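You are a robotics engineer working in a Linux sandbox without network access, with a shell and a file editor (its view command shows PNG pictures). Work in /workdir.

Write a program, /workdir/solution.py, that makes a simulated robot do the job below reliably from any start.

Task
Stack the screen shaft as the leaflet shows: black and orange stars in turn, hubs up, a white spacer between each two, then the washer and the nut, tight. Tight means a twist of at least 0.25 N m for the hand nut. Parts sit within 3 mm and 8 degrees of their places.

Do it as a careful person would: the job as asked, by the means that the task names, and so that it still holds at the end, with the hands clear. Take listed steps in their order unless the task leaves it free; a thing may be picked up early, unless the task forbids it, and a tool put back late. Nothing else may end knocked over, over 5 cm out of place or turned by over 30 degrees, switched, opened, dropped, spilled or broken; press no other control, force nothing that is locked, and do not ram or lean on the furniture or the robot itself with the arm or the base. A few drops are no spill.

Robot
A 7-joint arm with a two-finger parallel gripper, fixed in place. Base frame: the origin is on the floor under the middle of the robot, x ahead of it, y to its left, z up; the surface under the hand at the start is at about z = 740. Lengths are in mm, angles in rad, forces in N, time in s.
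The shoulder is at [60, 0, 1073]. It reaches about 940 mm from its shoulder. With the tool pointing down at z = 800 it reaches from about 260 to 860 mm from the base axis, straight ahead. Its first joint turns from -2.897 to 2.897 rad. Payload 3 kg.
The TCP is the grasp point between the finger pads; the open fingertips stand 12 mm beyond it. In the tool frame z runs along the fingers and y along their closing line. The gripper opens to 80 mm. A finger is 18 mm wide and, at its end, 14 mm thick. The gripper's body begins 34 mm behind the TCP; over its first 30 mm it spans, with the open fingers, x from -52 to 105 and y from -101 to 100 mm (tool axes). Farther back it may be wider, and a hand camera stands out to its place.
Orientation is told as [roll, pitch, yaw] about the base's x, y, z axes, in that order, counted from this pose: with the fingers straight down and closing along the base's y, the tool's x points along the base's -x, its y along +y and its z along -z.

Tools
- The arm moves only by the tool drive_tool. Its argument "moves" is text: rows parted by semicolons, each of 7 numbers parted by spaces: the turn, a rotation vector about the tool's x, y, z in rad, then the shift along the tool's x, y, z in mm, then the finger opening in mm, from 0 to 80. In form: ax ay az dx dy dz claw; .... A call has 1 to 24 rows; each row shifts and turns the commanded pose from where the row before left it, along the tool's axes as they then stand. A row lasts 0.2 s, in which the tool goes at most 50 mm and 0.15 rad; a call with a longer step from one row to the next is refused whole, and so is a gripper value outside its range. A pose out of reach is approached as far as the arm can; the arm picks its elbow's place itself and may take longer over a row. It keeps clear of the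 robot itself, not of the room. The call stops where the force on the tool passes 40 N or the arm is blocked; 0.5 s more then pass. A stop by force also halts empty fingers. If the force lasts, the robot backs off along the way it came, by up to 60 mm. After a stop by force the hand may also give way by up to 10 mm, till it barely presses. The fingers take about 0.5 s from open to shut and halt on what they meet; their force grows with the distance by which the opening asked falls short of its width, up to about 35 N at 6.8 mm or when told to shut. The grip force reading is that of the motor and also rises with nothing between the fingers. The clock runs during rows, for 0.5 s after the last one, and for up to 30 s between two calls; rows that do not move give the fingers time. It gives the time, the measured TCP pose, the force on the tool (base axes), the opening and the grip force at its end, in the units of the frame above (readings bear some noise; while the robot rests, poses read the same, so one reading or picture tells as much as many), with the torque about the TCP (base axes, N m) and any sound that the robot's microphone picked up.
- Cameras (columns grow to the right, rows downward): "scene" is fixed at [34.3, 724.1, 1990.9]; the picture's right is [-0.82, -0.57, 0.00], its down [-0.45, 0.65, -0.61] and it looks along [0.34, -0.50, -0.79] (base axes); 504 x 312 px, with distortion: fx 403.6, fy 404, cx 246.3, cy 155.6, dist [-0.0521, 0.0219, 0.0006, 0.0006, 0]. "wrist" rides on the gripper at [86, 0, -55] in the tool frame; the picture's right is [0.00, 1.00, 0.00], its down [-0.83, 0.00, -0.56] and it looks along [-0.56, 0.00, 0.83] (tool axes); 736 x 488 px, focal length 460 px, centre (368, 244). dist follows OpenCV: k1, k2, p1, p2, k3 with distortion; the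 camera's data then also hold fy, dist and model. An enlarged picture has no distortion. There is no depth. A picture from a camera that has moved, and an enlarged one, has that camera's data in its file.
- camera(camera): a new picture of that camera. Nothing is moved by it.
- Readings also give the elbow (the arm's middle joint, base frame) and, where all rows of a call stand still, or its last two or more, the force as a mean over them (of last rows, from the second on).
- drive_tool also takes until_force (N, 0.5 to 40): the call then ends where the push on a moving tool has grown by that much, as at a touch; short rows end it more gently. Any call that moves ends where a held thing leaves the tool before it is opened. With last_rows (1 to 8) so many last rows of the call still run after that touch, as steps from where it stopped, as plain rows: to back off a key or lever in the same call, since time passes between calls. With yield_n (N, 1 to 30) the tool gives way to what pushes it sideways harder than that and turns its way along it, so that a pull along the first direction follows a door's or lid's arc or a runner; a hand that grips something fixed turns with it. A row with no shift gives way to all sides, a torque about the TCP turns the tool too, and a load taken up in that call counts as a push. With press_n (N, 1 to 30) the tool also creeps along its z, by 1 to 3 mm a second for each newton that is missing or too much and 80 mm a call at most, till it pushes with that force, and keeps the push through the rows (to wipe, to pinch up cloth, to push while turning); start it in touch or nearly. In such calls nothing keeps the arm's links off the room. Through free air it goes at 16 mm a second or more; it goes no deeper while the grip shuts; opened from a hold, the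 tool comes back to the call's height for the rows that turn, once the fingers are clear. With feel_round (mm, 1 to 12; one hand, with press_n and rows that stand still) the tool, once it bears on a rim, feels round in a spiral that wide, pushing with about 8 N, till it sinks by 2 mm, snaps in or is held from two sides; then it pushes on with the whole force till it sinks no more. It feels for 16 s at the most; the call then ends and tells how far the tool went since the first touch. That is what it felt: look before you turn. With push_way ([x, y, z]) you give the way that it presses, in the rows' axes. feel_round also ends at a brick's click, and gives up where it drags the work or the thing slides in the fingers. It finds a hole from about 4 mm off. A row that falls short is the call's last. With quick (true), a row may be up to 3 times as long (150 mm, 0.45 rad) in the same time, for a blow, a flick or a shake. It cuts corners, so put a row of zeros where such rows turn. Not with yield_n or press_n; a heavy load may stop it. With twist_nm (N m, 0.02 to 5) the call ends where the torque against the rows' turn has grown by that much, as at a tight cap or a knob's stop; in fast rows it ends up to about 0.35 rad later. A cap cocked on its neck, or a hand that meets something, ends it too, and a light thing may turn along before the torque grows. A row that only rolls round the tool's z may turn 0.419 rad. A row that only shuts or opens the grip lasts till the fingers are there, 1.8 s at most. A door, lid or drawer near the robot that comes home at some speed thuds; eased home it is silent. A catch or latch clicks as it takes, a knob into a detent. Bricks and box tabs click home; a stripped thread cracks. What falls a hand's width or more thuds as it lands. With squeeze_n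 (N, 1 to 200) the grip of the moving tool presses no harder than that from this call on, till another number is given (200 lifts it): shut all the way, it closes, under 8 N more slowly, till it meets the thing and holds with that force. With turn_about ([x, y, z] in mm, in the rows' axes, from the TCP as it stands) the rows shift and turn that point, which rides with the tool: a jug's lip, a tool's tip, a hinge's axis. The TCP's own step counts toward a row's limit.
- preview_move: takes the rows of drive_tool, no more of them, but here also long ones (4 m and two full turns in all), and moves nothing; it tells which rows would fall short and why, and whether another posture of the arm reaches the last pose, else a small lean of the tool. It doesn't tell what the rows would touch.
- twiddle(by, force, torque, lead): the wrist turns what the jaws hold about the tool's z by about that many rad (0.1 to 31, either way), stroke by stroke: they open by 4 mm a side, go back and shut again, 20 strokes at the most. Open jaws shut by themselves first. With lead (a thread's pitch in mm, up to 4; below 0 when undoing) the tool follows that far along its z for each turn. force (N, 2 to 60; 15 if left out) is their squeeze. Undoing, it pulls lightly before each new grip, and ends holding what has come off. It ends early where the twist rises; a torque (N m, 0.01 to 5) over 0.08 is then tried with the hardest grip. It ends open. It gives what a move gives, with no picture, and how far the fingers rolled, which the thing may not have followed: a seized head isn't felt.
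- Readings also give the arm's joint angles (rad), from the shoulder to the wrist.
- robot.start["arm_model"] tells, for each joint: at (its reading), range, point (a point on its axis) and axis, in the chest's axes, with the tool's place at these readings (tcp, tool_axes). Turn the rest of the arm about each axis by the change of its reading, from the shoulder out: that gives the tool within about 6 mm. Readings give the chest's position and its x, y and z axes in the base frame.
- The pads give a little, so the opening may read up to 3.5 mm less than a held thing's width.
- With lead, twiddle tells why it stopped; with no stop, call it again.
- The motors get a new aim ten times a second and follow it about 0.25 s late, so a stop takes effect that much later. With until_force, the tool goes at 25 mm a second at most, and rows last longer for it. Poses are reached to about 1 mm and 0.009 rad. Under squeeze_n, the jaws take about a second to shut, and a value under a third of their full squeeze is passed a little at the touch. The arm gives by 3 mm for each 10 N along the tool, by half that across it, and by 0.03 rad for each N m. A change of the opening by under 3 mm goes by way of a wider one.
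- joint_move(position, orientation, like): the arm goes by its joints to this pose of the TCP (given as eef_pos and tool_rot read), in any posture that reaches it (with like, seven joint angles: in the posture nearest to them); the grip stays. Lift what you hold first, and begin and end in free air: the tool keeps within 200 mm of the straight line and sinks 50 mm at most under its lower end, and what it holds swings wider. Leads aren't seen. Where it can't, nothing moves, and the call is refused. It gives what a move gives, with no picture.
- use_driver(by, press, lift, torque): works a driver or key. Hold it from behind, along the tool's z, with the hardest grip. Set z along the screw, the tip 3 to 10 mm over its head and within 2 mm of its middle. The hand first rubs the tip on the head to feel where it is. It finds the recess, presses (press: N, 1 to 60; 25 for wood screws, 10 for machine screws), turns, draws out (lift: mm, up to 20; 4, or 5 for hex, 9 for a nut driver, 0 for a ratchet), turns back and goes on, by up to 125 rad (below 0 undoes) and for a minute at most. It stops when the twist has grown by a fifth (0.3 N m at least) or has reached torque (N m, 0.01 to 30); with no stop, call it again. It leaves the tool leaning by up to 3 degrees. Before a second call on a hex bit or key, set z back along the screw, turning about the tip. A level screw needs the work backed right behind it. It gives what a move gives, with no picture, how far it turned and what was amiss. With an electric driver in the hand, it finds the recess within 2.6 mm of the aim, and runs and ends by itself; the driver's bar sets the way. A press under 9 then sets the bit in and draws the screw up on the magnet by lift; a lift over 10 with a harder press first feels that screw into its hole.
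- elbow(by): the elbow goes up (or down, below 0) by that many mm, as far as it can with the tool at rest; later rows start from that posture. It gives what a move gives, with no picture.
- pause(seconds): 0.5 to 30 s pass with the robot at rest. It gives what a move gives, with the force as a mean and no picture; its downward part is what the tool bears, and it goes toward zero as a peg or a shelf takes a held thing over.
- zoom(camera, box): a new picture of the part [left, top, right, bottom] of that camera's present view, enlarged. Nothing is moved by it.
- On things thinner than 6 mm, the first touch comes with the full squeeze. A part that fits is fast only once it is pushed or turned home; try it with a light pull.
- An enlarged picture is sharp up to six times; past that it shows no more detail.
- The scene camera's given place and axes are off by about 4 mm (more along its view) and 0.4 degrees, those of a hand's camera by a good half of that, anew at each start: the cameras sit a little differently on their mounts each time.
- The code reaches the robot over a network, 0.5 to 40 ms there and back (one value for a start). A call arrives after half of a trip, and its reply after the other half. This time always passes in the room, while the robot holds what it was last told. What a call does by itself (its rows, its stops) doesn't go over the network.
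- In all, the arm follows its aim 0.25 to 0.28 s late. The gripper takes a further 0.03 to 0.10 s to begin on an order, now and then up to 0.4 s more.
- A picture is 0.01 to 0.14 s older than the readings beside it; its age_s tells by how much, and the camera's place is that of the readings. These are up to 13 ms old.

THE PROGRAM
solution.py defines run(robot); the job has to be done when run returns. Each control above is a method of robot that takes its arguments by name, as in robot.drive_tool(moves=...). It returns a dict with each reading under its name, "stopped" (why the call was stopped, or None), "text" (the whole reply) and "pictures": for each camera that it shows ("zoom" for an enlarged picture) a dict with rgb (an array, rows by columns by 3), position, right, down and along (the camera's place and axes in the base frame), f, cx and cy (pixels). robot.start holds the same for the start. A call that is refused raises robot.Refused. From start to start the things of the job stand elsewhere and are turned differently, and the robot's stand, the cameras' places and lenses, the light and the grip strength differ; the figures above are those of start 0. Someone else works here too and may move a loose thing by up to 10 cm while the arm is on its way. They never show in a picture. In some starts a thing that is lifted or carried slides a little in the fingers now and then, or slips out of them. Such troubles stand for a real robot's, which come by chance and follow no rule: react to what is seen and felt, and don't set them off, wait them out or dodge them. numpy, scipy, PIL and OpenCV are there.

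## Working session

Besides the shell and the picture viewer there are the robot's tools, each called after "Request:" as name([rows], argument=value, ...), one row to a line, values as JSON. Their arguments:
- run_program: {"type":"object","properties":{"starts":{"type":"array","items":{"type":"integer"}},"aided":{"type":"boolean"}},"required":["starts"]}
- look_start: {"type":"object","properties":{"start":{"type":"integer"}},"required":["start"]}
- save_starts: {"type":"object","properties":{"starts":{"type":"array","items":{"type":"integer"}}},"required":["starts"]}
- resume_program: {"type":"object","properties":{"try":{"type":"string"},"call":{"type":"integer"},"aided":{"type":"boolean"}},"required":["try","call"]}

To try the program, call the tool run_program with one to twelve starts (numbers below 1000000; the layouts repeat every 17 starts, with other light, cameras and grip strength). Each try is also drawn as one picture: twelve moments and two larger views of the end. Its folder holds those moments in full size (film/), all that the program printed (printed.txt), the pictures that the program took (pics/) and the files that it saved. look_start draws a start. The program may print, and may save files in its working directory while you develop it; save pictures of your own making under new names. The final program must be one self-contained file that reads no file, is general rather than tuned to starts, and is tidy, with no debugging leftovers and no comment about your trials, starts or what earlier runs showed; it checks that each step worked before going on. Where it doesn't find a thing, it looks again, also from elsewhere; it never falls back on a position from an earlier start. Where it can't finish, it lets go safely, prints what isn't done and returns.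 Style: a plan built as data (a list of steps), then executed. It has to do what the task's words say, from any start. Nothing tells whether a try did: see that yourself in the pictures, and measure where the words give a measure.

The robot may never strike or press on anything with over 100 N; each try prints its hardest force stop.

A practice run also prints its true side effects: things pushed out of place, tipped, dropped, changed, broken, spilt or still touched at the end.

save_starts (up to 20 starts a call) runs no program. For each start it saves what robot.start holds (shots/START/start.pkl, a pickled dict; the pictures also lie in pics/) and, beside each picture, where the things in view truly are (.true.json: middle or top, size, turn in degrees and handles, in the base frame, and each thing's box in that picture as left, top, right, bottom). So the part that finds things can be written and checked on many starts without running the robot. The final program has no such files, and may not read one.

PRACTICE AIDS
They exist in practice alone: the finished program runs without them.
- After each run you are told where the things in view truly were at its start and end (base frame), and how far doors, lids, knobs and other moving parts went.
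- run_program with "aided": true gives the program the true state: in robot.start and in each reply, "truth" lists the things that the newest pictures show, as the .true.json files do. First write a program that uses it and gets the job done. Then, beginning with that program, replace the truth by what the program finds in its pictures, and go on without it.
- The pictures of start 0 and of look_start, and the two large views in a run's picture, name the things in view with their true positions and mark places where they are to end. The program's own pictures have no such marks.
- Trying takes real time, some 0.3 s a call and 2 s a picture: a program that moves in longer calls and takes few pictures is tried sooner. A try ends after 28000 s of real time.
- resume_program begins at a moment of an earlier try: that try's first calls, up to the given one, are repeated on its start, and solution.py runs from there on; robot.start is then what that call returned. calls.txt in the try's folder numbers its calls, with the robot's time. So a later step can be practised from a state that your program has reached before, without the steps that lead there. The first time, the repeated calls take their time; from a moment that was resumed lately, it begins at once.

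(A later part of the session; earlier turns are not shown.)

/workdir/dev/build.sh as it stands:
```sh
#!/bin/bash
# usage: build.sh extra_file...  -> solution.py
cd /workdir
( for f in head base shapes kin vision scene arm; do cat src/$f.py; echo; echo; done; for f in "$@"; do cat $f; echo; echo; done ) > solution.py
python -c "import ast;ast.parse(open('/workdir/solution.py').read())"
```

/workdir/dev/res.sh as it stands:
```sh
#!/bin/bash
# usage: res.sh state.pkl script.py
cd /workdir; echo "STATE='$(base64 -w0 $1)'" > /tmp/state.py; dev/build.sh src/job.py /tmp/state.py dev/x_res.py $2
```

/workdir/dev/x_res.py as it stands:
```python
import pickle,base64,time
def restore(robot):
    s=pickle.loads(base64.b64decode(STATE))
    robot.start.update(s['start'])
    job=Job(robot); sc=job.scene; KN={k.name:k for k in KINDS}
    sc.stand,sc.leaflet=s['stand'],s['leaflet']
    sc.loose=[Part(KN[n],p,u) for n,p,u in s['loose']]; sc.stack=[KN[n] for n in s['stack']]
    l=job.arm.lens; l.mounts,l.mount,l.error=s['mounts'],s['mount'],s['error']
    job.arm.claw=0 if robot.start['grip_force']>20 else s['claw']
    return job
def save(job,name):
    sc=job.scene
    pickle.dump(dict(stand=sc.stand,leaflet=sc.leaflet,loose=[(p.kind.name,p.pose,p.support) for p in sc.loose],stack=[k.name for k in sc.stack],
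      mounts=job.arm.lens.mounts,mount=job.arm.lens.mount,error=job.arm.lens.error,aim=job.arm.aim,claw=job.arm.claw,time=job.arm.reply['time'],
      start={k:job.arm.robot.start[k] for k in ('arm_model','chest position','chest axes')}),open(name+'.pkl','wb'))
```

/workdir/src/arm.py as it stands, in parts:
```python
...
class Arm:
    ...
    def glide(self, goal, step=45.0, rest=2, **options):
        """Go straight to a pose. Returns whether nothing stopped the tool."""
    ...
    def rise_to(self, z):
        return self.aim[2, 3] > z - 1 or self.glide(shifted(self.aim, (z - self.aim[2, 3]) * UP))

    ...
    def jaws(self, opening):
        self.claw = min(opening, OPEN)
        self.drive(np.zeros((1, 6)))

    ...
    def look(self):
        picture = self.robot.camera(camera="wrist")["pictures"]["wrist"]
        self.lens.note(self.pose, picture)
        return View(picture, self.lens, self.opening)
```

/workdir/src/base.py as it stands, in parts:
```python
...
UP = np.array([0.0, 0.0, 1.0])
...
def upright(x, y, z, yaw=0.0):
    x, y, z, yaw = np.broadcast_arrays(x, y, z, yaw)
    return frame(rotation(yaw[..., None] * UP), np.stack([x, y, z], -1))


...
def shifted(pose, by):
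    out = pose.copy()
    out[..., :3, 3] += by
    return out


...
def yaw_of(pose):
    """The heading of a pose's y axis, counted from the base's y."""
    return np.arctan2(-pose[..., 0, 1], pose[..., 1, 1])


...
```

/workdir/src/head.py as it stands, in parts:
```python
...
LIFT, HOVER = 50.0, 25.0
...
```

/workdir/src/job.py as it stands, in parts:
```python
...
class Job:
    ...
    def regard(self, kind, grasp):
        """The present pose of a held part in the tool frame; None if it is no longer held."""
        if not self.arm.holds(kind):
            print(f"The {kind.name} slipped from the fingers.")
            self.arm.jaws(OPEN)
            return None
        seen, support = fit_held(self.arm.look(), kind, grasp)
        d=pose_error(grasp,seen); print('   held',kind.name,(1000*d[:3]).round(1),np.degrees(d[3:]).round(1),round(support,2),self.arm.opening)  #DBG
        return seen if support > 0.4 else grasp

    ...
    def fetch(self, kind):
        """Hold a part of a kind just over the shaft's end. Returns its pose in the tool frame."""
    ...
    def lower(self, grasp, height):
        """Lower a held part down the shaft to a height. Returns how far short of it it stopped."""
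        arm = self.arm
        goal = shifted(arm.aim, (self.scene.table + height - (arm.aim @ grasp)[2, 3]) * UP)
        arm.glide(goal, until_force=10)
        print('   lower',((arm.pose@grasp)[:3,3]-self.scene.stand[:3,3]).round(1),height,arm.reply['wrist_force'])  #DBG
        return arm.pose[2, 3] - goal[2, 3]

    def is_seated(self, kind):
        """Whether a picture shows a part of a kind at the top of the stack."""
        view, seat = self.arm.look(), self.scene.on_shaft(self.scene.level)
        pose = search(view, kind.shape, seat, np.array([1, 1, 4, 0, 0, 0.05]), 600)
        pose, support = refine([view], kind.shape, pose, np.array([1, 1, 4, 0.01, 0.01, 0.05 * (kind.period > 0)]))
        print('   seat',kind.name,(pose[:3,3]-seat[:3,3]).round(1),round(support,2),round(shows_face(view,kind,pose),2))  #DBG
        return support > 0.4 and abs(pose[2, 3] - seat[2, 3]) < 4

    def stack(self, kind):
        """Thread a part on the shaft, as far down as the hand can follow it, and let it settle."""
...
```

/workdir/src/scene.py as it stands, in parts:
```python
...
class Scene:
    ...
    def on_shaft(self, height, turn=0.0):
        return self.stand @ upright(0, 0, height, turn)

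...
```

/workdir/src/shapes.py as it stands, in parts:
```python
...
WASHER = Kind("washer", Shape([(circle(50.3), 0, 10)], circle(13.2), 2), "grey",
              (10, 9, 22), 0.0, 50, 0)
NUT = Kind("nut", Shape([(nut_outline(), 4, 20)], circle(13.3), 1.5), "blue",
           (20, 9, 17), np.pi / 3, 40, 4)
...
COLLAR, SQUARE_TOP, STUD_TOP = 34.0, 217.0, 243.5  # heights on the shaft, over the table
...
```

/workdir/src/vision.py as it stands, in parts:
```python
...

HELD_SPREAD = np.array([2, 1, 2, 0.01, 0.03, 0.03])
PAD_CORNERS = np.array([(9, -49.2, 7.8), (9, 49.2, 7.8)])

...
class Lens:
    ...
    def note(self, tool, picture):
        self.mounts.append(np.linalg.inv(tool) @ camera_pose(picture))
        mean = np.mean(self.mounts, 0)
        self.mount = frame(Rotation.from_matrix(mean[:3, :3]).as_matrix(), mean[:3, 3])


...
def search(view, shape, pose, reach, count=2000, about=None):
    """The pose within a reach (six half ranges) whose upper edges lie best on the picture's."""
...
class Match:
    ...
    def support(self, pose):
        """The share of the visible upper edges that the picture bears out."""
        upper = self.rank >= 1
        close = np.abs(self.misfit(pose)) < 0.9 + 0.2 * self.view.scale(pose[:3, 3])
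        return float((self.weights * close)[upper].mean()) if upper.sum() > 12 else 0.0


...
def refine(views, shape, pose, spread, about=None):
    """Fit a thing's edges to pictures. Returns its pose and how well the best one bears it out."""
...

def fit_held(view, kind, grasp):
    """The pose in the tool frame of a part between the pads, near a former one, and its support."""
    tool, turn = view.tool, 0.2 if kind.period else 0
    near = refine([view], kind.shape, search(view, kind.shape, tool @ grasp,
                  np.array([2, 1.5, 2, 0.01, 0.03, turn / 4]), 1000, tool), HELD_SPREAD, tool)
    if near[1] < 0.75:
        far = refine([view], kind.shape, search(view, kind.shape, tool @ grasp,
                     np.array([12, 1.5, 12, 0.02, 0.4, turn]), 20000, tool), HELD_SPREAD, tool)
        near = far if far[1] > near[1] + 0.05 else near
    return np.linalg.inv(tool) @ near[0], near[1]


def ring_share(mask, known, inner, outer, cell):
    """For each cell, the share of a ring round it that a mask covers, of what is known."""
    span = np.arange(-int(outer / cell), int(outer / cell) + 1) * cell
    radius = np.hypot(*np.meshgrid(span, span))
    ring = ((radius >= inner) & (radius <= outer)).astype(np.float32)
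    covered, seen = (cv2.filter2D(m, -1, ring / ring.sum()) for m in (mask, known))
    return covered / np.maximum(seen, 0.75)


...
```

Request:
resume_program(try="012_start0", call=161)

```text
start 0: the program ran to its end; ended at 344 s after 82 calls; force stops 1, the hardest at 40 N; side effects: screen spacer is still touched; picture: runs/017_start0/film.png
truly, at the start (base frame, mm): screen star middle [501.0, 127.0, 752.0], turned -73.0 degrees; star spacer middle [750.0, -174.0, 748.0], turned -60.0 degrees; screen star middle [514.0, -230.0, 752.0], turned -83.0 degrees; star spacer middle [667.0, -204.0, 748.0], turned -134.0 degrees; screen star middle [494.0, -434.0, 752.0], turned -90.0 degrees; star spacer middle [658.0, -349.0, 748.0], turned -57.0 degrees; screen star middle [533.0, 317.0, 752.0], turned -76.0 degrees; star spacer middle [787.0, -429.0, 748.0], turned -121.0 degrees; screen star middle [710.0, 180.0, 752.0], turned -40.0 degrees; end washer middle [721.0, -68.0, 745.0], turned -63.0 degrees; hand nut middle [763.0, 312.0, 750.0], turned -85.0 degrees
truly, at the end (base frame, mm): screen star middle [501.0, 127.0, 752.0], turned -73.0 degrees; screen star middle [514.0, -230.0, 752.0], turned -83.0 degrees; screen star middle [590.0, -50.0, 786.0], turned -90.0 degrees; star spacer middle [590.0, -51.0, 1022.0], turned 0.0 degrees; screen star middle [590.0, -50.0, 826.0], turned -90.0 degrees; screen star middle [589.0, -50.0, 866.0], turned -89.0 degrees; hand nut middle [763.0, 312.0, 750.0], turned -85.0 degrees; leaflet middle [912.0, -12.0, 873.0], turned -90.0 degrees
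6, 200.5] -> [0.1, 0.6, 200.5] [-0.3, 0.1, -0.1] 1.9
       moved [-0.   0.  -0.  -0.9 -0.4  1.5] 0.91
   t 299.3 [590.9, -48.9, 947.8] err [0.0, 0.0, 0.0, 0.0, 0.0, 0.0] F [-0.4, 0.3, 0.7] T [0.0, 0.01, 0.01] w 42.8 stopped in row 3: it sank and bears again, or is held from two sides; the commanded pose is now the measured one ['the tool went since the first touch: [-1.1, 0.6, -18.4]']
feel (2, 0) 0 [1.5, -0.8, 223.0] False [1.8, -0.3, 214.6] -> [0.6, 0.5, 195.2] [-0.4, 0.3, 0.7] 4.8
       moved [-0.  -0.  -0.   0.4 -0.8  2.2] 0.93
   t 308.5 [590.1, -48.9, 948.1] err [0.0, 0.0, 0.0, 0.0, 0.0, 0.0] F [0.2, 0.3, -0.2] T [-0.03, 0.03, 0.0] w 42.8 stopped in row 3: it sank and bears again, or is held from two sides; the commanded pose is now the measured one ['the tool went since the first touch: [-0.5, 2.6, -21.5]']
feel (0, -2) 0 [-0.0, -2.1, 224.1] False [0.1, -2.2, 217.0] -> [-0.3, 0.6, 195.5] [0.2, 0.3, -0.2] 5.6
       moved [ -0.3  -0.    0.    1.9 -19.   -0.4] 0.9
feel (0, 2) 0 [0.9, 1.4, 222.9] True [1.0, 1.6, 200.2] -> [1.0, 1.6, 200.2] [-3.3, -0.1, 0.1] 1.9
       moved [ 0.   0.  -0.  -0.6  0.3  1.4] 0.91
   t 323.7 [590.4, -48.8, 947.9] err [0.0, 0.0, 0.0, 0.0, 0.0, 0.0] F [0.7, -0.2, 0.4] T [0.01, 0.03, -0.02] w 42.8 stopped in row 3: it sank and bears again, or is held from two sides; the commanded pose is now the measured one ['the tool went since the first touch: [1.9, 1.6, -19.9]']
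feel (-2, -2) 0 [-2.7, -1.2, 224.0] False [-2.1, -1.2, 215.4] -> [0.1, 0.8, 195.3] [0.7, -0.2, 0.4] 5.9
       moved [ -0.1  -0.   -0.   -0.4 -11.2   1.6] 0.91
   t 332.4 [590.3, -48.5, 948.1] err [0.0, 0.0, 0.0, 0.0, 0.0, 0.0] F [0.2, -0.9, -0.2] T [-0.02, 0.02, 0.01] w 42.8 stopped in row 3: the force on the tool passed its limit at 40 N (the readings are from after the stop); the commanded pose is now the measured one ['the tool went since the first touch: [-0.3, -0.4, -17.3]']
feel (0, 0) 0.07 [0.5, 0.7, 224.7] False [0.2, 1.4, 213.0] -> [-0.0, 0.9, 195.5] [0.2, -0.9, -0.2] 4.9
       moved [-0.1 -0.   0.  -0.2 -1.2  1.5] 0.91
   t 341.7 [590.4, -48.4, 947.9] err [0.0, 0.0, 0.0, 0.0, 0.0, 0.0] F [1.1, 0.6, 0.4] T [0.03, 0.06, 0.06] w 42.8 stopped in row 3: it sank and bears again, or is held from two sides; the commanded pose is now the measured one ['the tool went since the first touch: [-0.3, -0.1, -16.5]']
feel (1, 1) -0.07 [1.2, 0.9, 224.2] False [0.6, 1.4, 212.8] -> [0.2, 1.2, 195.3] [1.1, 0.6, 0.4] 5.6
       moved [ 0.2  0.  -0.  -0.2 -0.1 -7.9] 0.93
```

```bash
cd /workdir; cut -c1-330 runs/017_start0/printed.txt
```

```text
press (0, 0) 0 [0.5, 1.0, 222.9] True [-0.5, 0.4, 197.5] -> [-0.5, 0.4, 197.5] [0.4, 3.6, -0.2] 1.8
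       moved [ 0.   0.  -0.1 -0.2 -2.2  3.4] 0.88
press (2, 0) 0 [2.6, 0.7, 223.5] False [1.9, -0.1, 214.9] -> [0.5, 0.6, 205.1] [-0.8, 0.6, -0.6] 3.8
       moved [ 0.  -0.  -0.  -0.2 -0.4  0.2] 0.89
press (0, -2) 0 [0.0, -4.0, 224.8] False [0.2, -4.2, 216.9] -> [0.2, -4.4, 216.8] [0.1, 0.6, 6.4] 3.7
       moved [-0.   0.  -0.  -0.9 -5.5 -3. ] 0.92
press (0, 2) 0 [-0.5, 2.7, 224.6] True [-0.5, 1.4, 201.1] -> [-0.5, 1.4, 201.1] [1.2, -2.2, 1.7] 1.9
       moved [-0.1 -0.  -0.   1.  -2.3  0.8] 0.92
press (-2, -2) 0 [-2.3, -1.7, 223.0] False [-1.0, -0.3, 214.0] -> [-0.6, 0.4, 211.1] [3.3, 1.5, 0.8] 3.8
       moved [-0.   0.  -0.  -0.  -3.8  1.8] 0.91
press (0, 0) 0.07 [-0.3, 0.6, 224.7] False [0.2, 1.1, 211.7] -> [0.1, 1.1, 209.4] [0.4, 2.2, 5.9] 4.0
       moved [-0.1 -0.1  0.1  2.6 -0.5  3.5] 0.91
press (1, 1) -0.07 [1.4, 0.9, 223.8] False [0.4, 0.9, 212.2] -> [0.2, 1.2, 209.1] [0.4, -1.1, 4.8] 3.9
       moved [-0.  -0.   0.   0.4  0.2 -1.2] 0.9
feel (0, 0) 0 [0.9, -0.0, 224.7] True [0.1, 0.6, 200.5] -> [0.1, 0.6, 200.5] [-0.3, 0.1, -0.1] 1.9
       moved [-0.   0.  -0.  -0.9 -0.4  1.5] 0.91
   t 299.3 [590.9, -48.9, 947.8] err [0.0, 0.0, 0.0, 0.0, 0.0, 0.0] F [-0.4, 0.3, 0.7] T [0.0, 0.01, 0.01] w 42.8 stopped in row 3: it sank and bears again, or is held from two sides; the commanded pose is now the measured one ['the tool went since the first touch: [-1.1, 0.6, -18.4]']
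feel (2, 0) 0 [1.5, -0.8, 223.0] False [1.8, -0.3, 214.6] -> [0.6, 0.5, 195.2] [-0.4, 0.3, 0.7] 4.8
       moved [-0.  -0.  -0.   0.4 -0.8  2.2] 0.93
   t 308.5 [590.1, -48.9, 948.1] err [0.0, 0.0, 0.0, 0.0, 0.0, 0.0] F [0.2, 0.3, -0.2] T [-0.03, 0.03, 0.0] w 42.8 stopped in row 3: it sank and bears again, or is held from two sides; the commanded pose is now the measured one ['the tool went since the first touch: [-0.5, 2.6, -21.5]']
feel (0, -2) 0 [-0.0, -2.1, 224.1] False [0.1, -2.2, 217.0] -> [-0.3, 0.6, 195.5] [0.2, 0.3, -0.2] 5.6
       moved [ -0.3  -0.    0.    1.9 -19.   -0.4] 0.9
feel (0, 2) 0 [0.9, 1.4, 222.9] True [1.0, 1.6, 200.2] -> [1.0, 1.6, 200.2] [-3.3, -0.1, 0.1] 1.9
       moved [ 0.   0.  -0.  -0.6  0.3  1.4] 0.91
   t 323.7 [590.4, -48.8, 947.9] err [0.0, 0.0, 0.0, 0.0, 0.0, 0.0] F [0.7, -0.2, 0.4] T [0.01, 0.03, -0.02] w 42.8 stopped in row 3: it sank and bears again, or is held from two sides; the commanded pose is now the measured one ['the tool went since the first touch: [1.9, 1.6, -19.9]']
feel (-2, -2) 0 [-2.7, -1.2, 224.0] False [-2.1, -1.2, 215.4] -> [0.1, 0.8, 195.3] [0.7, -0.2, 0.4] 5.9
       moved [ -0.1  -0.   -0.   -0.4 -11.2   1.6] 0.91
   t 332.4 [590.3, -48.5, 948.1] err [0.0, 0.0, 0.0, 0.0, 0.0, 0.0] F [0.2, -0.9, -0.2] T [-0.02, 0.02, 0.01] w 42.8 stopped in row 3: the force on the tool passed its limit at 40 N (the readings are from after the stop); the commanded pose is now the measured one ['the tool went since the first touch: [-0.3, -0.4, -17.3]']
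feel (0, 0) 0.07 [0.5, 0.7, 224.7] False [0.2, 1.4, 213.0] -> [-0.0, 0.9, 195.5] [0.2, -0.9, -0.2] 4.9
       moved [-0.1 -0.   0.  -0.2 -1.2  1.5] 0.91
   t 341.7 [590.4, -48.4, 947.9] err [0.0, 0.0, 0.0, 0.0, 0.0, 0.0] F [1.1, 0.6, 0.4] T [0.03, 0.06, 0.06] w 42.8 stopped in row 3: it sank and bears again, or is held from two sides; the commanded pose is now the measured one ['the tool went since the first touch: [-0.3, -0.1, -16.5]']
feel (1, 1) -0.07 [1.2, 0.9, 224.2] False [0.6, 1.4, 212.8] -> [0.2, 1.2, 195.3] [1.1, 0.6, 0.4] 5.6
       moved [ 0.2  0.  -0.  -0.2 -0.1 -7.9] 0.93
```

```bash
cd /workdir; python - <<'E'
s=open('src/vision.py').read()
a=s.index("def fit_held"); b=s.index("def ring_share")
s=s[:a]+'''def fit_held(view, kind, grasp):
    """The pose in the tool frame of a part between the pads, near a former one, and its support.

    The part may have slid, turned, or swung about the closing line; a small swing is not trusted."""
    tool, turn = view.tool, 0.2 if kind.period else 0
    spread, best = np.array([2, 0.3, 2, 0, 0, turn / 6]), (tool @ grasp, 0.0)
    for reach, count in (((2, 0.5, 2, 0, 0, turn / 4), 1000), ((12, 0.5, 12, 0.02, 0.4, turn), 20000)):
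        pose = search(view, kind.shape, tool @ grasp, np.array(reach), count, tool)
        straight = refine([view], kind.shape, pose, spread, tool)
        swung = refine([view], kind.shape, straight[0], spread + (0, 0, 0, 0.005, 0.03, 0), tool)
        fit = swung if np.linalg.norm((swung[0] - straight[0])[:3, 2]) > 0.03 else straight
        best = fit if fit[1] > best[1] + 0.05 else best
        if best[1] > 0.75:
            break
    return np.linalg.inv(tool) @ best[0], best[1]


'''+s[b:]
s=s.replace("HELD_SPREAD = np.array([2, 1, 2, 0.01, 0.03, 0.03])\n","")
open('src/vision.py','w').write(s)
E
cat > /tmp/e.py <<'E'
VERBOSE=False
def run(robot):
    global VERBOSE
    job=restore(robot); arm=job.arm; sc=job.scene
    arm.jaws(68); arm.rise_to(sc.table+STUD_TOP+60); print(job.is_seated(WASHER)); sc.stack.append(WASHER)
    sc.loose=[p for p in sc.loose if p.kind is NUT]
    grasp=job.fetch(NUT); print(grasp.round(3))
    VERBOSE=True
    job.lower(grasp,228)
    save(job,'nut')
    for k in range(3):
        r=robot.twiddle(by=31,force=15,torque=0.45,lead=1.75); arm.note(r,True); print(r['text']); arm.look()
        if k==1: break
E
dev/res.sh /tmp/012_start2.pkl /tmp/e.py
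```

```text
(no output)
```

Request:
resume_program(try="012_start2", call=266)

```text
start 2: the program crashed; ended at 447 s after 37 calls; force stops 0; side effects: none; picture: runs/018_start2/film.png
truly, at the start (base frame, mm): screen star middle [458.0, 81.0, 752.0], turned -44.0 degrees; star spacer middle [593.0, -225.0, 748.0], turned -66.0 degrees; screen star middle [417.0, -258.0, 752.0], turned -132.0 degrees; star spacer middle [739.0, -230.0, 748.0], turned -144.0 degrees; screen star middle [466.0, -493.0, 752.0], turned 101.0 degrees; star spacer middle [580.0, -315.0, 748.0], turned -62.0 degrees; screen star middle [433.0, 281.0, 752.0], turned -52.0 degrees; star spacer middle [653.0, -529.0, 748.0], turned -112.0 degrees; screen star middle [693.0, 104.0, 752.0], turned -58.0 degrees; end washer middle [712.0, -56.0, 745.0], turned -101.0 degrees; hand nut middle [768.0, 266.0, 750.0], turned -117.0 degrees
truly, at the end (base frame, mm): screen star middle [590.0, -100.0, 946.0], turned -91.0 degrees; screen star middle [590.0, -100.0, 906.0], turned -90.0 degrees; screen star middle [590.0, -100.0, 866.0], turned 180.0 degrees; screen star middle [590.0, -100.0, 826.0], turned -91.0 degrees; screen star middle [590.0, -101.0, 786.0], turned -90.0 degrees; end washer middle [590.0, -101.0, 963.0], turned -94.0 degrees; hand nut middle [814.0, 270.0, 760.0], turned -114.0 degrees
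   seat washer [-0.1 -0.4  0.8] 0.91 1.0
True
  fetch nut [768. 266.] room 1.60 slack 0.70 swing 0 cost 0.00 yaw 1.10 lean 0.00 q [ 0.37  1.1  -0.01  1.16  0.01  0.89 -0.74] 
      carry room 1.04 slack 0.73 cost 1.80 [[768.0, 266.0, 808.0], [768.0, 266.0, 808.0], [590.0, 106.0, 808.0], [590.0, 106.0, 1026.0], [590.0, -101.0, 1026.0]]
   look nut [-0.  -0.2] 0.93
   look nut [0.4 0.7] 0.91
   gripped, joints off [-0.01  0.    0.02 -0.   -0.03  0.    0.01]
The nut slipped from the fingers.
Traceback (most recent call last):
  File "solution.py", line 1320, in run
    grasp=job.fetch(NUT); print(grasp.round(3))
  File "solution.py", line 1238, in fetch
    self.search_table()
    ~~~~~~~~~~~~~~~~~^^
  File "solution.py", line 1099, in search_table
    raise Trouble("not found: " + ", ".join(kind.name for kind in self.missing()))
<run_path>.Trouble: not found: nut
```

```bash
cd /workdir; cut -c1-250 runs/018_start2/printed.txt | grep -v "^chest\|^elbow" | head -50
```

```text
   seat washer [-0.1 -0.4  0.8] 0.91 1.0
True
  fetch nut [768. 266.] room 1.60 slack 0.70 swing 0 cost 0.00 yaw 1.10 lean 0.00 q [ 0.37  1.1  -0.01  1.16  0.01  0.89 -0.74] 
      carry room 1.04 slack 0.73 cost 1.80 [[768.0, 266.0, 808.0], [768.0, 266.0, 808.0], [590.0, 106.0, 808.0], [590.0, 106.0, 1026.0], [590.0, -101.0, 1026.0]]
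   look nut [-0.  -0.2] 0.93
   look nut [0.4 0.7] 0.91
   gripped, joints off [-0.01  0.    0.02 -0.   -0.03  0.    0.01]
The nut slipped from the fingers.
Traceback (most recent call last):
  File "solution.py", line 1320, in run
    grasp=job.fetch(NUT); print(grasp.round(3))
  File "solution.py", line 1238, in fetch
    self.search_table()
    ~~~~~~~~~~~~~~~~~^^
  File "solution.py", line 1099, in search_table
    raise Trouble("not found: " + ", ".join(kind.name for kind in self.missing()))
<run_path>.Trouble: not found: nut
```

```bash
cd /workdir; cat runs/018_start2/calls.txt | sed -n '264,305p' | tr '\n' ';'; ls runs/018_start2/pics/*wrist.png runs/018_start2/film | xargs -n1 basename | tr '\n' ' '
```

```text
264 392.5 s camera;265 394.7 s drive_tool;266 396.9 s drive_tool;267 397.9 s drive_tool;268 399.2 s drive_tool;269 399.2 s camera;270 403.0 s drive_tool;271 405.7 s joint_move;272 407.6 s drive_tool;273 407.7 s camera;274 409.2 s drive_tool;275 409.3 s camera;276 410.2 s drive_tool;277 411.8 s drive_tool;278 412.8 s drive_tool;279 413.7 s drive_tool;280 414.8 s drive_tool;281 417.2 s drive_tool;282 419.6 s joint_move;283 419.7 s camera;284 421.6 s joint_move;285 421.6 s camera;286 424.4 s joint_move;287 424.4 s camera;288 429.0 s joint_move;289 429.0 s camera;290 430.6 s joint_move;291 430.6 s camera;292 433.1 s joint_move;293 433.1 s camera;294 434.7 s joint_move;295 434.7 s camera;296 440.4 s joint_move;297 440.5 s camera;298 442.6 s joint_move;299 442.6 s camera;300 444.7 s joint_move;301 444.8 s camera;302 447.1 s joint_move;303 447.1 s camera;307_wrist.png 312_wrist.png 314_wrist.png 322_wrist.png 324_wrist.png 327_wrist.png 329_wrist.png 331_wrist.png 333_wrist.png 335_wrist.png 337_wrist.png 339_wrist.png 341_wrist.png 344_wrist.png film: 00_0s.png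 01_47s.png 02_63s.png 03_86s.png 04_110s.png 05_138s.png 06_164s.png 07_207s.png 08_259s.png 09_323s.png 10_380s.png 11_447s.png 
```

View /workdir/runs/018_start2/film.png

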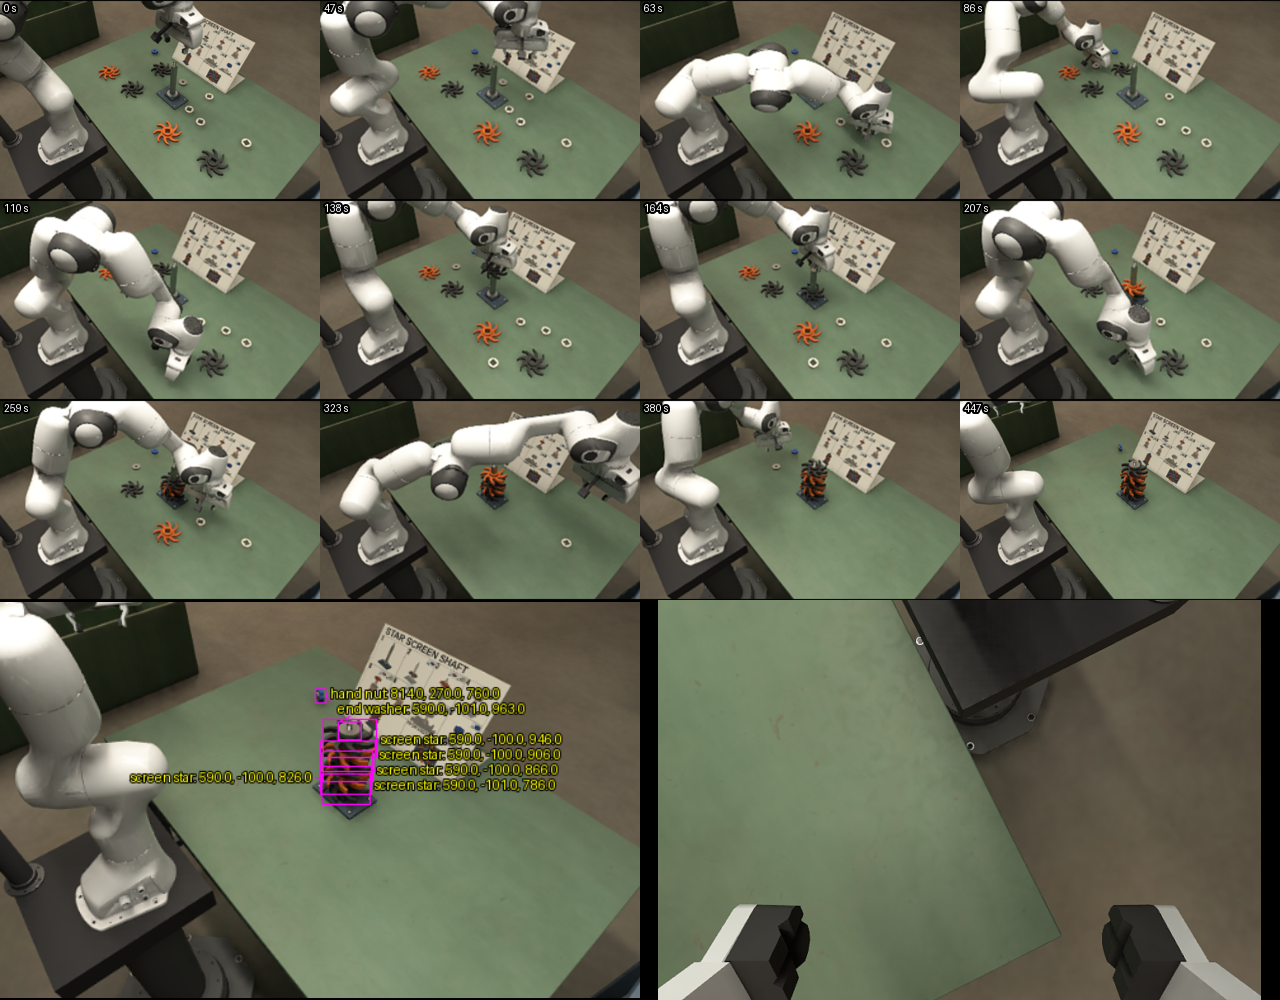

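```bash
cd /workdir; cat > /tmp/e.py <<'E'
VERBOSE=True
def run(robot):
    job=restore(robot); arm=job.arm; sc=job.scene
    print(robot.start['text']); arm.look()
E
dev/res.sh /tmp/012_start2.pkl /tmp/e.py
```

```text
(no output)
```

Request:
resume_program(try="018_start2", call=279)

```text
start 2: the program ran to its end; ended at 414 s after 1 calls; force stops 0; side effects: screen nut is still touched; picture: runs/019_start2/film.png
truly, at the start (base frame, mm): screen star middle [458.0, 81.0, 752.0], turned -44.0 degrees; star spacer middle [593.0, -225.0, 748.0], turned -66.0 degrees; screen star middle [417.0, -258.0, 752.0], turned -132.0 degrees; star spacer middle [739.0, -230.0, 748.0], turned -144.0 degrees; screen star middle [466.0, -493.0, 752.0], turned 101.0 degrees; star spacer middle [580.0, -315.0, 748.0], turned -62.0 degrees; screen star middle [433.0, 281.0, 752.0], turned -52.0 degrees; star spacer middle [653.0, -529.0, 748.0], turned -112.0 degrees; screen star middle [693.0, 104.0, 752.0], turned -58.0 degrees; end washer middle [712.0, -56.0, 745.0], turned -101.0 degrees; hand nut middle [768.0, 266.0, 750.0], turned -117.0 degrees
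truly, at the end (base frame, mm): screen star middle [590.0, -100.0, 946.0], turned -91.0 degrees; screen star middle [590.0, -100.0, 906.0], turned -90.0 degrees; screen star middle [590.0, -100.0, 866.0], turned 180.0 degrees; screen star middle [590.0, -100.0, 826.0], turned -91.0 degrees; screen star middle [590.0, -101.0, 786.0], turned -90.0 degrees; end washer middle [590.0, -101.0, 963.0], turned -94.0 degrees; hand nut middle [766.0, 265.0, 800.0], turned -117.0 degrees; leaflet middle [919.0, -54.0, 873.0], turned -89.0 degrees
   t 414.0 [766.6, 265.8, 809.3] err [0.0, 0.0, 0.0, 0.0, 0.0, 0.0] F [0.4, 0.0, -1.4] T [-0.08, 0.02, 0.0] w 39.5 None []
time: 414.0
eef_pos: [766.6, 265.8, 809.3]
tool_rot: [0.002, 0.0, 1.098]
wrist_force: [0.4, 0.0, -1.4]
ft_torque: [-0.08, 0.02, 0.0]
grip_width: 39.5
grip_force: 35.4
joint angles: [0.349, 0.988, 0.016, 1.22, -0.016, 0.935, -0.731]
elbow: [348.9, 110.1, 1176.6]
joints allow a turn about the tool's z of: [3.142, -3.142]
chest position: [0.2, 0.0, 1073.0]
chest axes: [[1.0, 0.0, -0.0001], [0.0, 1.0, 0.0], [0.0001, 0.0, 1.0]]
```

```bash
cd /workdir; cat > /tmp/e.py <<'E'
VERBOSE=True
def run(robot):
    job=restore(robot); arm=job.arm; sc=job.scene
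    arm.glide(shifted(arm.aim,50*UP),rest=0); print(arm.reply['text'])
    arm.look()
    arm.glide(shifted(arm.aim,(-50,-50,0))); arm.look()
E
dev/res.sh /tmp/012_start2.pkl /tmp/e.py
```

```text
(no output)
```

Request:
resume_program(try="018_start2", call=278)

```text
start 2: the program ran to its end; ended at 416 s after 4 calls; force stops 0; side effects: screen nut is still touched; picture: runs/020_start2/film.png
truly, at the start (base frame, mm): screen star middle [458.0, 81.0, 752.0], turned -44.0 degrees; star spacer middle [593.0, -225.0, 748.0], turned -66.0 degrees; screen star middle [417.0, -258.0, 752.0], turned -132.0 degrees; star spacer middle [739.0, -230.0, 748.0], turned -144.0 degrees; screen star middle [466.0, -493.0, 752.0], turned 101.0 degrees; star spacer middle [580.0, -315.0, 748.0], turned -62.0 degrees; screen star middle [433.0, 281.0, 752.0], turned -52.0 degrees; star spacer middle [653.0, -529.0, 748.0], turned -112.0 degrees; screen star middle [693.0, 104.0, 752.0], turned -58.0 degrees; end washer middle [712.0, -56.0, 745.0], turned -101.0 degrees; hand nut middle [768.0, 266.0, 750.0], turned -117.0 degrees
truly, at the end (base frame, mm): screen star middle [590.0, -100.0, 946.0], turned -91.0 degrees; screen star middle [590.0, -100.0, 906.0], turned -90.0 degrees; screen star middle [590.0, -100.0, 866.0], turned 180.0 degrees; screen star middle [590.0, -100.0, 826.0], turned -91.0 degrees; screen star middle [590.0, -101.0, 786.0], turned -90.0 degrees; end washer middle [590.0, -101.0, 963.0], turned -94.0 degrees; hand nut middle [717.0, 215.0, 799.0], turned -117.0 degrees; leaflet middle [919.0, -54.0, 873.0], turned -89.0 degrees
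   t 413.1 [769.0, 266.5, 759.2] err [0.0, 0.0, 0.0, 0.0, 0.0, 0.0] F [0.2, 0.0, -0.5] T [0.04, 0.03, -0.01] w 39.5 None []
   t 414.0 [767.0, 266.0, 809.9] err [-2.0, -0.5, 0.7, 0.9, 1.8, 0.0] F [-0.2, 1.0, -1.5] T [0.03, 0.01, -0.01] w 39.5 None []
time: 414.0
eef_pos: [767.0, 266.0, 809.9]
tool_rot: [0.002, 0.0, 1.098]
wrist_force: [-0.2, 1.0, -1.5]
ft_torque: [0.03, 0.01, -0.01]
grip_width: 39.5
grip_force: 34.8
joint angles: [0.349, 0.988, 0.016, 1.218, -0.016, 0.937, -0.731]
elbow: [350.5, 108.2, 1179.2]
joints allow a turn about the tool's z of: [3.142, -3.142]
chest position: [0.2, 0.0, 1073.0]
chest axes: [[1.0, 0.0, -0.0001], [0.0, 1.0, 0.0], [0.0001, 0.0, 1.0]]
   t 415.4 [717.2, 215.9, 808.7] err [-1.8, -0.6, -0.5, 0.0, 0.0, 0.0] F [-0.5, -0.1, -0.7] T [0.01, 0.03, -0.01] w 39.5 None []
```

```bash
cd /workdir; sed -i 's|            print(f"The {kind.name} slipped from the fingers.")|&\n            r=self.arm.reply; print("   SLIP",r["time"],r["eef_pos"],r["grip_width"],r["grip_force"],r["stopped"])  #DBG|' src/job.py
cat > /tmp/e.py <<'E'
VERBOSE=False
def run(robot):
    global VERBOSE
    job=restore(robot); arm=job.arm; sc=job.scene; sc.stack.append(WASHER); sc.loose=[]
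    grasp=np.linalg.inv(arm.pose)@upright(*arm.pose[:2,3],arm.pose[2,3]-18.5,yaw_of(arm.pose))
    arm.rise_to(1035); over=sc.on_shaft(STUD_TOP+HOVER,yaw_of(arm.pose))
    arm.glide(over@np.linalg.inv(grasp)); grasp=job.regard(NUT,grasp); print(grasp.round(3))
    arm.glide(shifted(over,-17*UP)@np.linalg.inv(grasp))
    VERBOSE=True
    job.lower(grasp,228)
    save(job,'nut'); arm.look()
    for k in range(2):
        r=robot.twiddle(by=31,force=15,torque=0.45,lead=1.75); arm.note(r,True); print(r['text'],list(r)); arm.look()
E
dev/res.sh /tmp/012_start2.pkl /tmp/e.py
```

```text
(no output)
```

Request:
resume_program(try="020_start2", call=282)

```text
start 2: the program ran to its end; ended at 558 s after 10 calls; force stops 0; side effects: none; picture: runs/021_start2/film.png
truly, at the start (base frame, mm): screen star middle [458.0, 81.0, 752.0], turned -44.0 degrees; star spacer middle [593.0, -225.0, 748.0], turned -66.0 degrees; screen star middle [417.0, -258.0, 752.0], turned -132.0 degrees; star spacer middle [739.0, -230.0, 748.0], turned -144.0 degrees; screen star middle [466.0, -493.0, 752.0], turned 101.0 degrees; star spacer middle [580.0, -315.0, 748.0], turned -62.0 degrees; screen star middle [433.0, 281.0, 752.0], turned -52.0 degrees; star spacer middle [653.0, -529.0, 748.0], turned -112.0 degrees; screen star middle [693.0, 104.0, 752.0], turned -58.0 degrees; end washer middle [712.0, -56.0, 745.0], turned -101.0 degrees; hand nut middle [768.0, 266.0, 750.0], turned -117.0 degrees
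truly, at the end (base frame, mm): screen star middle [590.0, -100.0, 946.0], turned -91.0 degrees; screen star middle [590.0, -100.0, 906.0], turned -90.0 degrees; screen star middle [590.0, -100.0, 866.0], turned 180.0 degrees; screen star middle [590.0, -100.0, 826.0], turned -91.0 degrees; screen star middle [590.0, -101.0, 786.0], turned -90.0 degrees; end washer middle [590.0, -101.0, 963.0], turned -94.0 degrees; hand nut middle [590.0, -100.0, 979.0], turned -105.0 degrees; leaflet middle [919.0, -54.0, 873.0], turned -89.0 degrees
   t 415.5 [717.1, 215.8, 808.4] err [0.0, 0.0, 0.0, 0.0, 0.0, 0.0] F [0.9, 0.6, -0.9] T [0.04, -0.02, 0.04] w 39.3 None ['taken']
   held nut [-0.   0.1 10.9] [-0.8 -3.9 -0.2] 0.91 38.8
[[-9.9800e-01  4.0000e-03  6.8000e-02 -3.7000e-02]
 [ 3.0000e-03  1.0000e+00 -1.5000e-02  1.1700e-01]
 [-6.8000e-02 -1.5000e-02 -9.9800e-01  2.9425e+01]
 [ 0.0000e+00  0.0000e+00  0.0000e+00  1.0000e+00]]
   t 425.4 [590.9, -97.9, 1008.0] err [0.0, 0.0, 0.0, 0.0, 0.0, 0.0] F [-0.5, 0.4, 1.0] T [0.0, -0.01, 0.0] w 38.8 stopped in row 2: the force on the tool changed by as much as was asked; the commanded pose now lies on the row's line, as far along as the tool got []
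   lower [  0.5   0.9 238.8] 228 [-0.5, 0.4, 1.0]
   t 494.6 [590.3, -99.2, 1001.9] err [0.0, 0.0, 0.0, 0.0, 0.0, 0.0] F [-0.1, 0.2, 0.0] T [0.0, 0.0, -0.01] w 60.1 None ['fingers rolled: 15.533', 'strokes: 7']
time: 494.6
eef_pos: [590.3, -99.2, 1001.9]
tool_rot: [0.026, -0.061, -2.19]
wrist_force: [-0.1, 0.2, 0.0]
mean force: [0.01, 0.07, 0.08]
ft_torque: [0.0, 0.0, -0.01]
grip_width: 60.1
grip_force: 0.0
joint angles: [0.005, 0.058, -0.175, 2.187, -0.072, 0.901, 2.065]
elbow: [161.0, -15.2, 1384.3]
chest position: [0.1, 0.0, 1073.0]
chest axes: [[1.0, 0.0, 0.0], [0.0, 1.0, 0.0], [0.0, 0.0, 1.0]]
fingers rolled: 15.533
strokes: 7 ['stopped', 'text', 'time', 'eef_pos', 'tool_rot', 'wrist_force', 'mean force', 'ft_torque', 'grip_width', 'grip_force', 'joint angles', 'elbow', 'chest position', 'chest axes', 'fingers rolled', 'strokes', 'pictures']
   t 557.5 [589.8, -99.7, 997.7] err [0.0, 0.0, 0.0, 0.0, 0.0, 0.0] F [-0.2, -0.5, -0.7] T [0.02, -0.01, -0.03] w 60.1 None ['fingers rolled: 15.359', 'strokes: 6']
time: 557.5
eef_pos: [589.8, -99.7, 997.7]
tool_rot: [-0.012, -0.064, -1.838]
wrist_force: [-0.2, -0.5, -0.7]
mean force: [0.47, 0.11, -0.21]
ft_torque: [0.02, -0.01, -0.03]
grip_width: 60.1
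grip_force: 0.0
joint angles: [-0.023, 0.07, -0.148, 2.18, -0.066, 0.911, 1.709]
elbow: [163.4, -17.4, 1381.7]
chest position: [0.1, 0.0, 1073.0]
chest axes: [[1.0, 0.0, 0.0], [0.0, 1.0, 0.0], [0.0, 0.0, 1.0]]
fingers rolled: 15.359
strokes: 6 ['stopped', 'text', 'time', 'eef_pos', 'tool_rot', 'wrist_force', 'mean force', 'ft_torque', 'grip_width', 'grip_force', 'joint angles', 'elbow', 'chest position', 'chest axes', 'fingers rolled', 'strokes', 'pictures']
```

```bash
cd /workdir; cut -c1-400 runs/021_start2/printed.txt | grep -v "^chest p\|^elbow" | head -14; tail -9 runs/021_start2/calls.txt
```

```text
   t 415.5 [717.1, 215.8, 808.4] err [0.0, 0.0, 0.0, 0.0, 0.0, 0.0] F [0.9, 0.6, -0.9] T [0.04, -0.02, 0.04] w 39.3 None ['taken']
   held nut [-0.   0.1 10.9] [-0.8 -3.9 -0.2] 0.91 38.8
[[-9.9800e-01  4.0000e-03  6.8000e-02 -3.7000e-02]
 [ 3.0000e-03  1.0000e+00 -1.5000e-02  1.1700e-01]
 [-6.8000e-02 -1.5000e-02 -9.9800e-01  2.9425e+01]
 [ 0.0000e+00  0.0000e+00  0.0000e+00  1.0000e+00]]
   t 425.4 [590.9, -97.9, 1008.0] err [0.0, 0.0, 0.0, 0.0, 0.0, 0.0] F [-0.5, 0.4, 1.0] T [0.0, -0.01, 0.0] w 38.8 stopped in row 2: the force on the tool changed by as much as was asked; the commanded pose now lies on the row's line, as far along as the tool got []
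   lower [  0.5   0.9 238.8] 228 [-0.5, 0.4, 1.0]
   t 494.6 [590.3, -99.2, 1001.9] err [0.0, 0.0, 0.0, 0.0, 0.0, 0.0] F [-0.1, 0.2, 0.0] T [0.0, 0.0, -0.01] w 60.1 None ['fingers rolled: 15.533', 'strokes: 7']
time: 494.6
eef_pos: [590.3, -99.2, 1001.9]
tool_rot: [0.026, -0.061, -2.19]
wrist_force: [-0.1, 0.2, 0.0]
mean force: [0.01, 0.07, 0.08]
284 420.2 s drive_tool
285 420.2 s camera
286 423.8 s drive_tool
287 425.4 s drive_tool
288 425.4 s camera
289 494.6 s twiddle
290 494.6 s camera
291 557.5 s twiddle
292 557.5 s camera
```

```bash
cd /workdir; ls; ls src dev runs | head -80; wc -l src/*.py
```

```text
dev
pics
runs
shots
solution.py
src
start0
dev:
black.png
build.sh
env.py
geo.py
geo2.py
lib0.py
lib1.py
m_scene0.png
m_scene1.png
m_wrist0.png
m_wrist1.png
mont.py
orange.png
ov.py
res.sh
starfit.py
t1.py
t2.py
t3.py
t4.py
t5.py
t_cal.py
t_fing.py
t_fing2.py
t_fing3.py
t_fing4.py
t_fing5.py
t_fing6.py
t_opt.py
t_plan.py
t_shape.py
t_shape2.py
t_shape3.py
t_shape4.py
t_shape5.py
t_shape6.py
t_survey.py
v1.png
v2.png
x_res.py
x_run.py
x_survey.py

runs:
002_start1
003_start0
004_start0
005_start0
006_start0
007_start0
007_start1
007_start2
007_start3
007_start4
007_start5
007_start6
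007_start7
007_start8
008_start5
009_start10
009_start11
009_start12
009_start13
009_start14
009_start15
009_start16
009_start9
010_start0
011_start0
011_start1
012_start0
012_start2
013_start0
014_start0
015_start0
016_start0
017_start0
018_start2
019_start2
   74 src/arm.py
   67 src/base.py
   19 src/head.py
  284 src/job.py
  110 src/kin.py
  220 src/scene.py
  110 src/shapes.py
  394 src/vision.py
 1278 total
```

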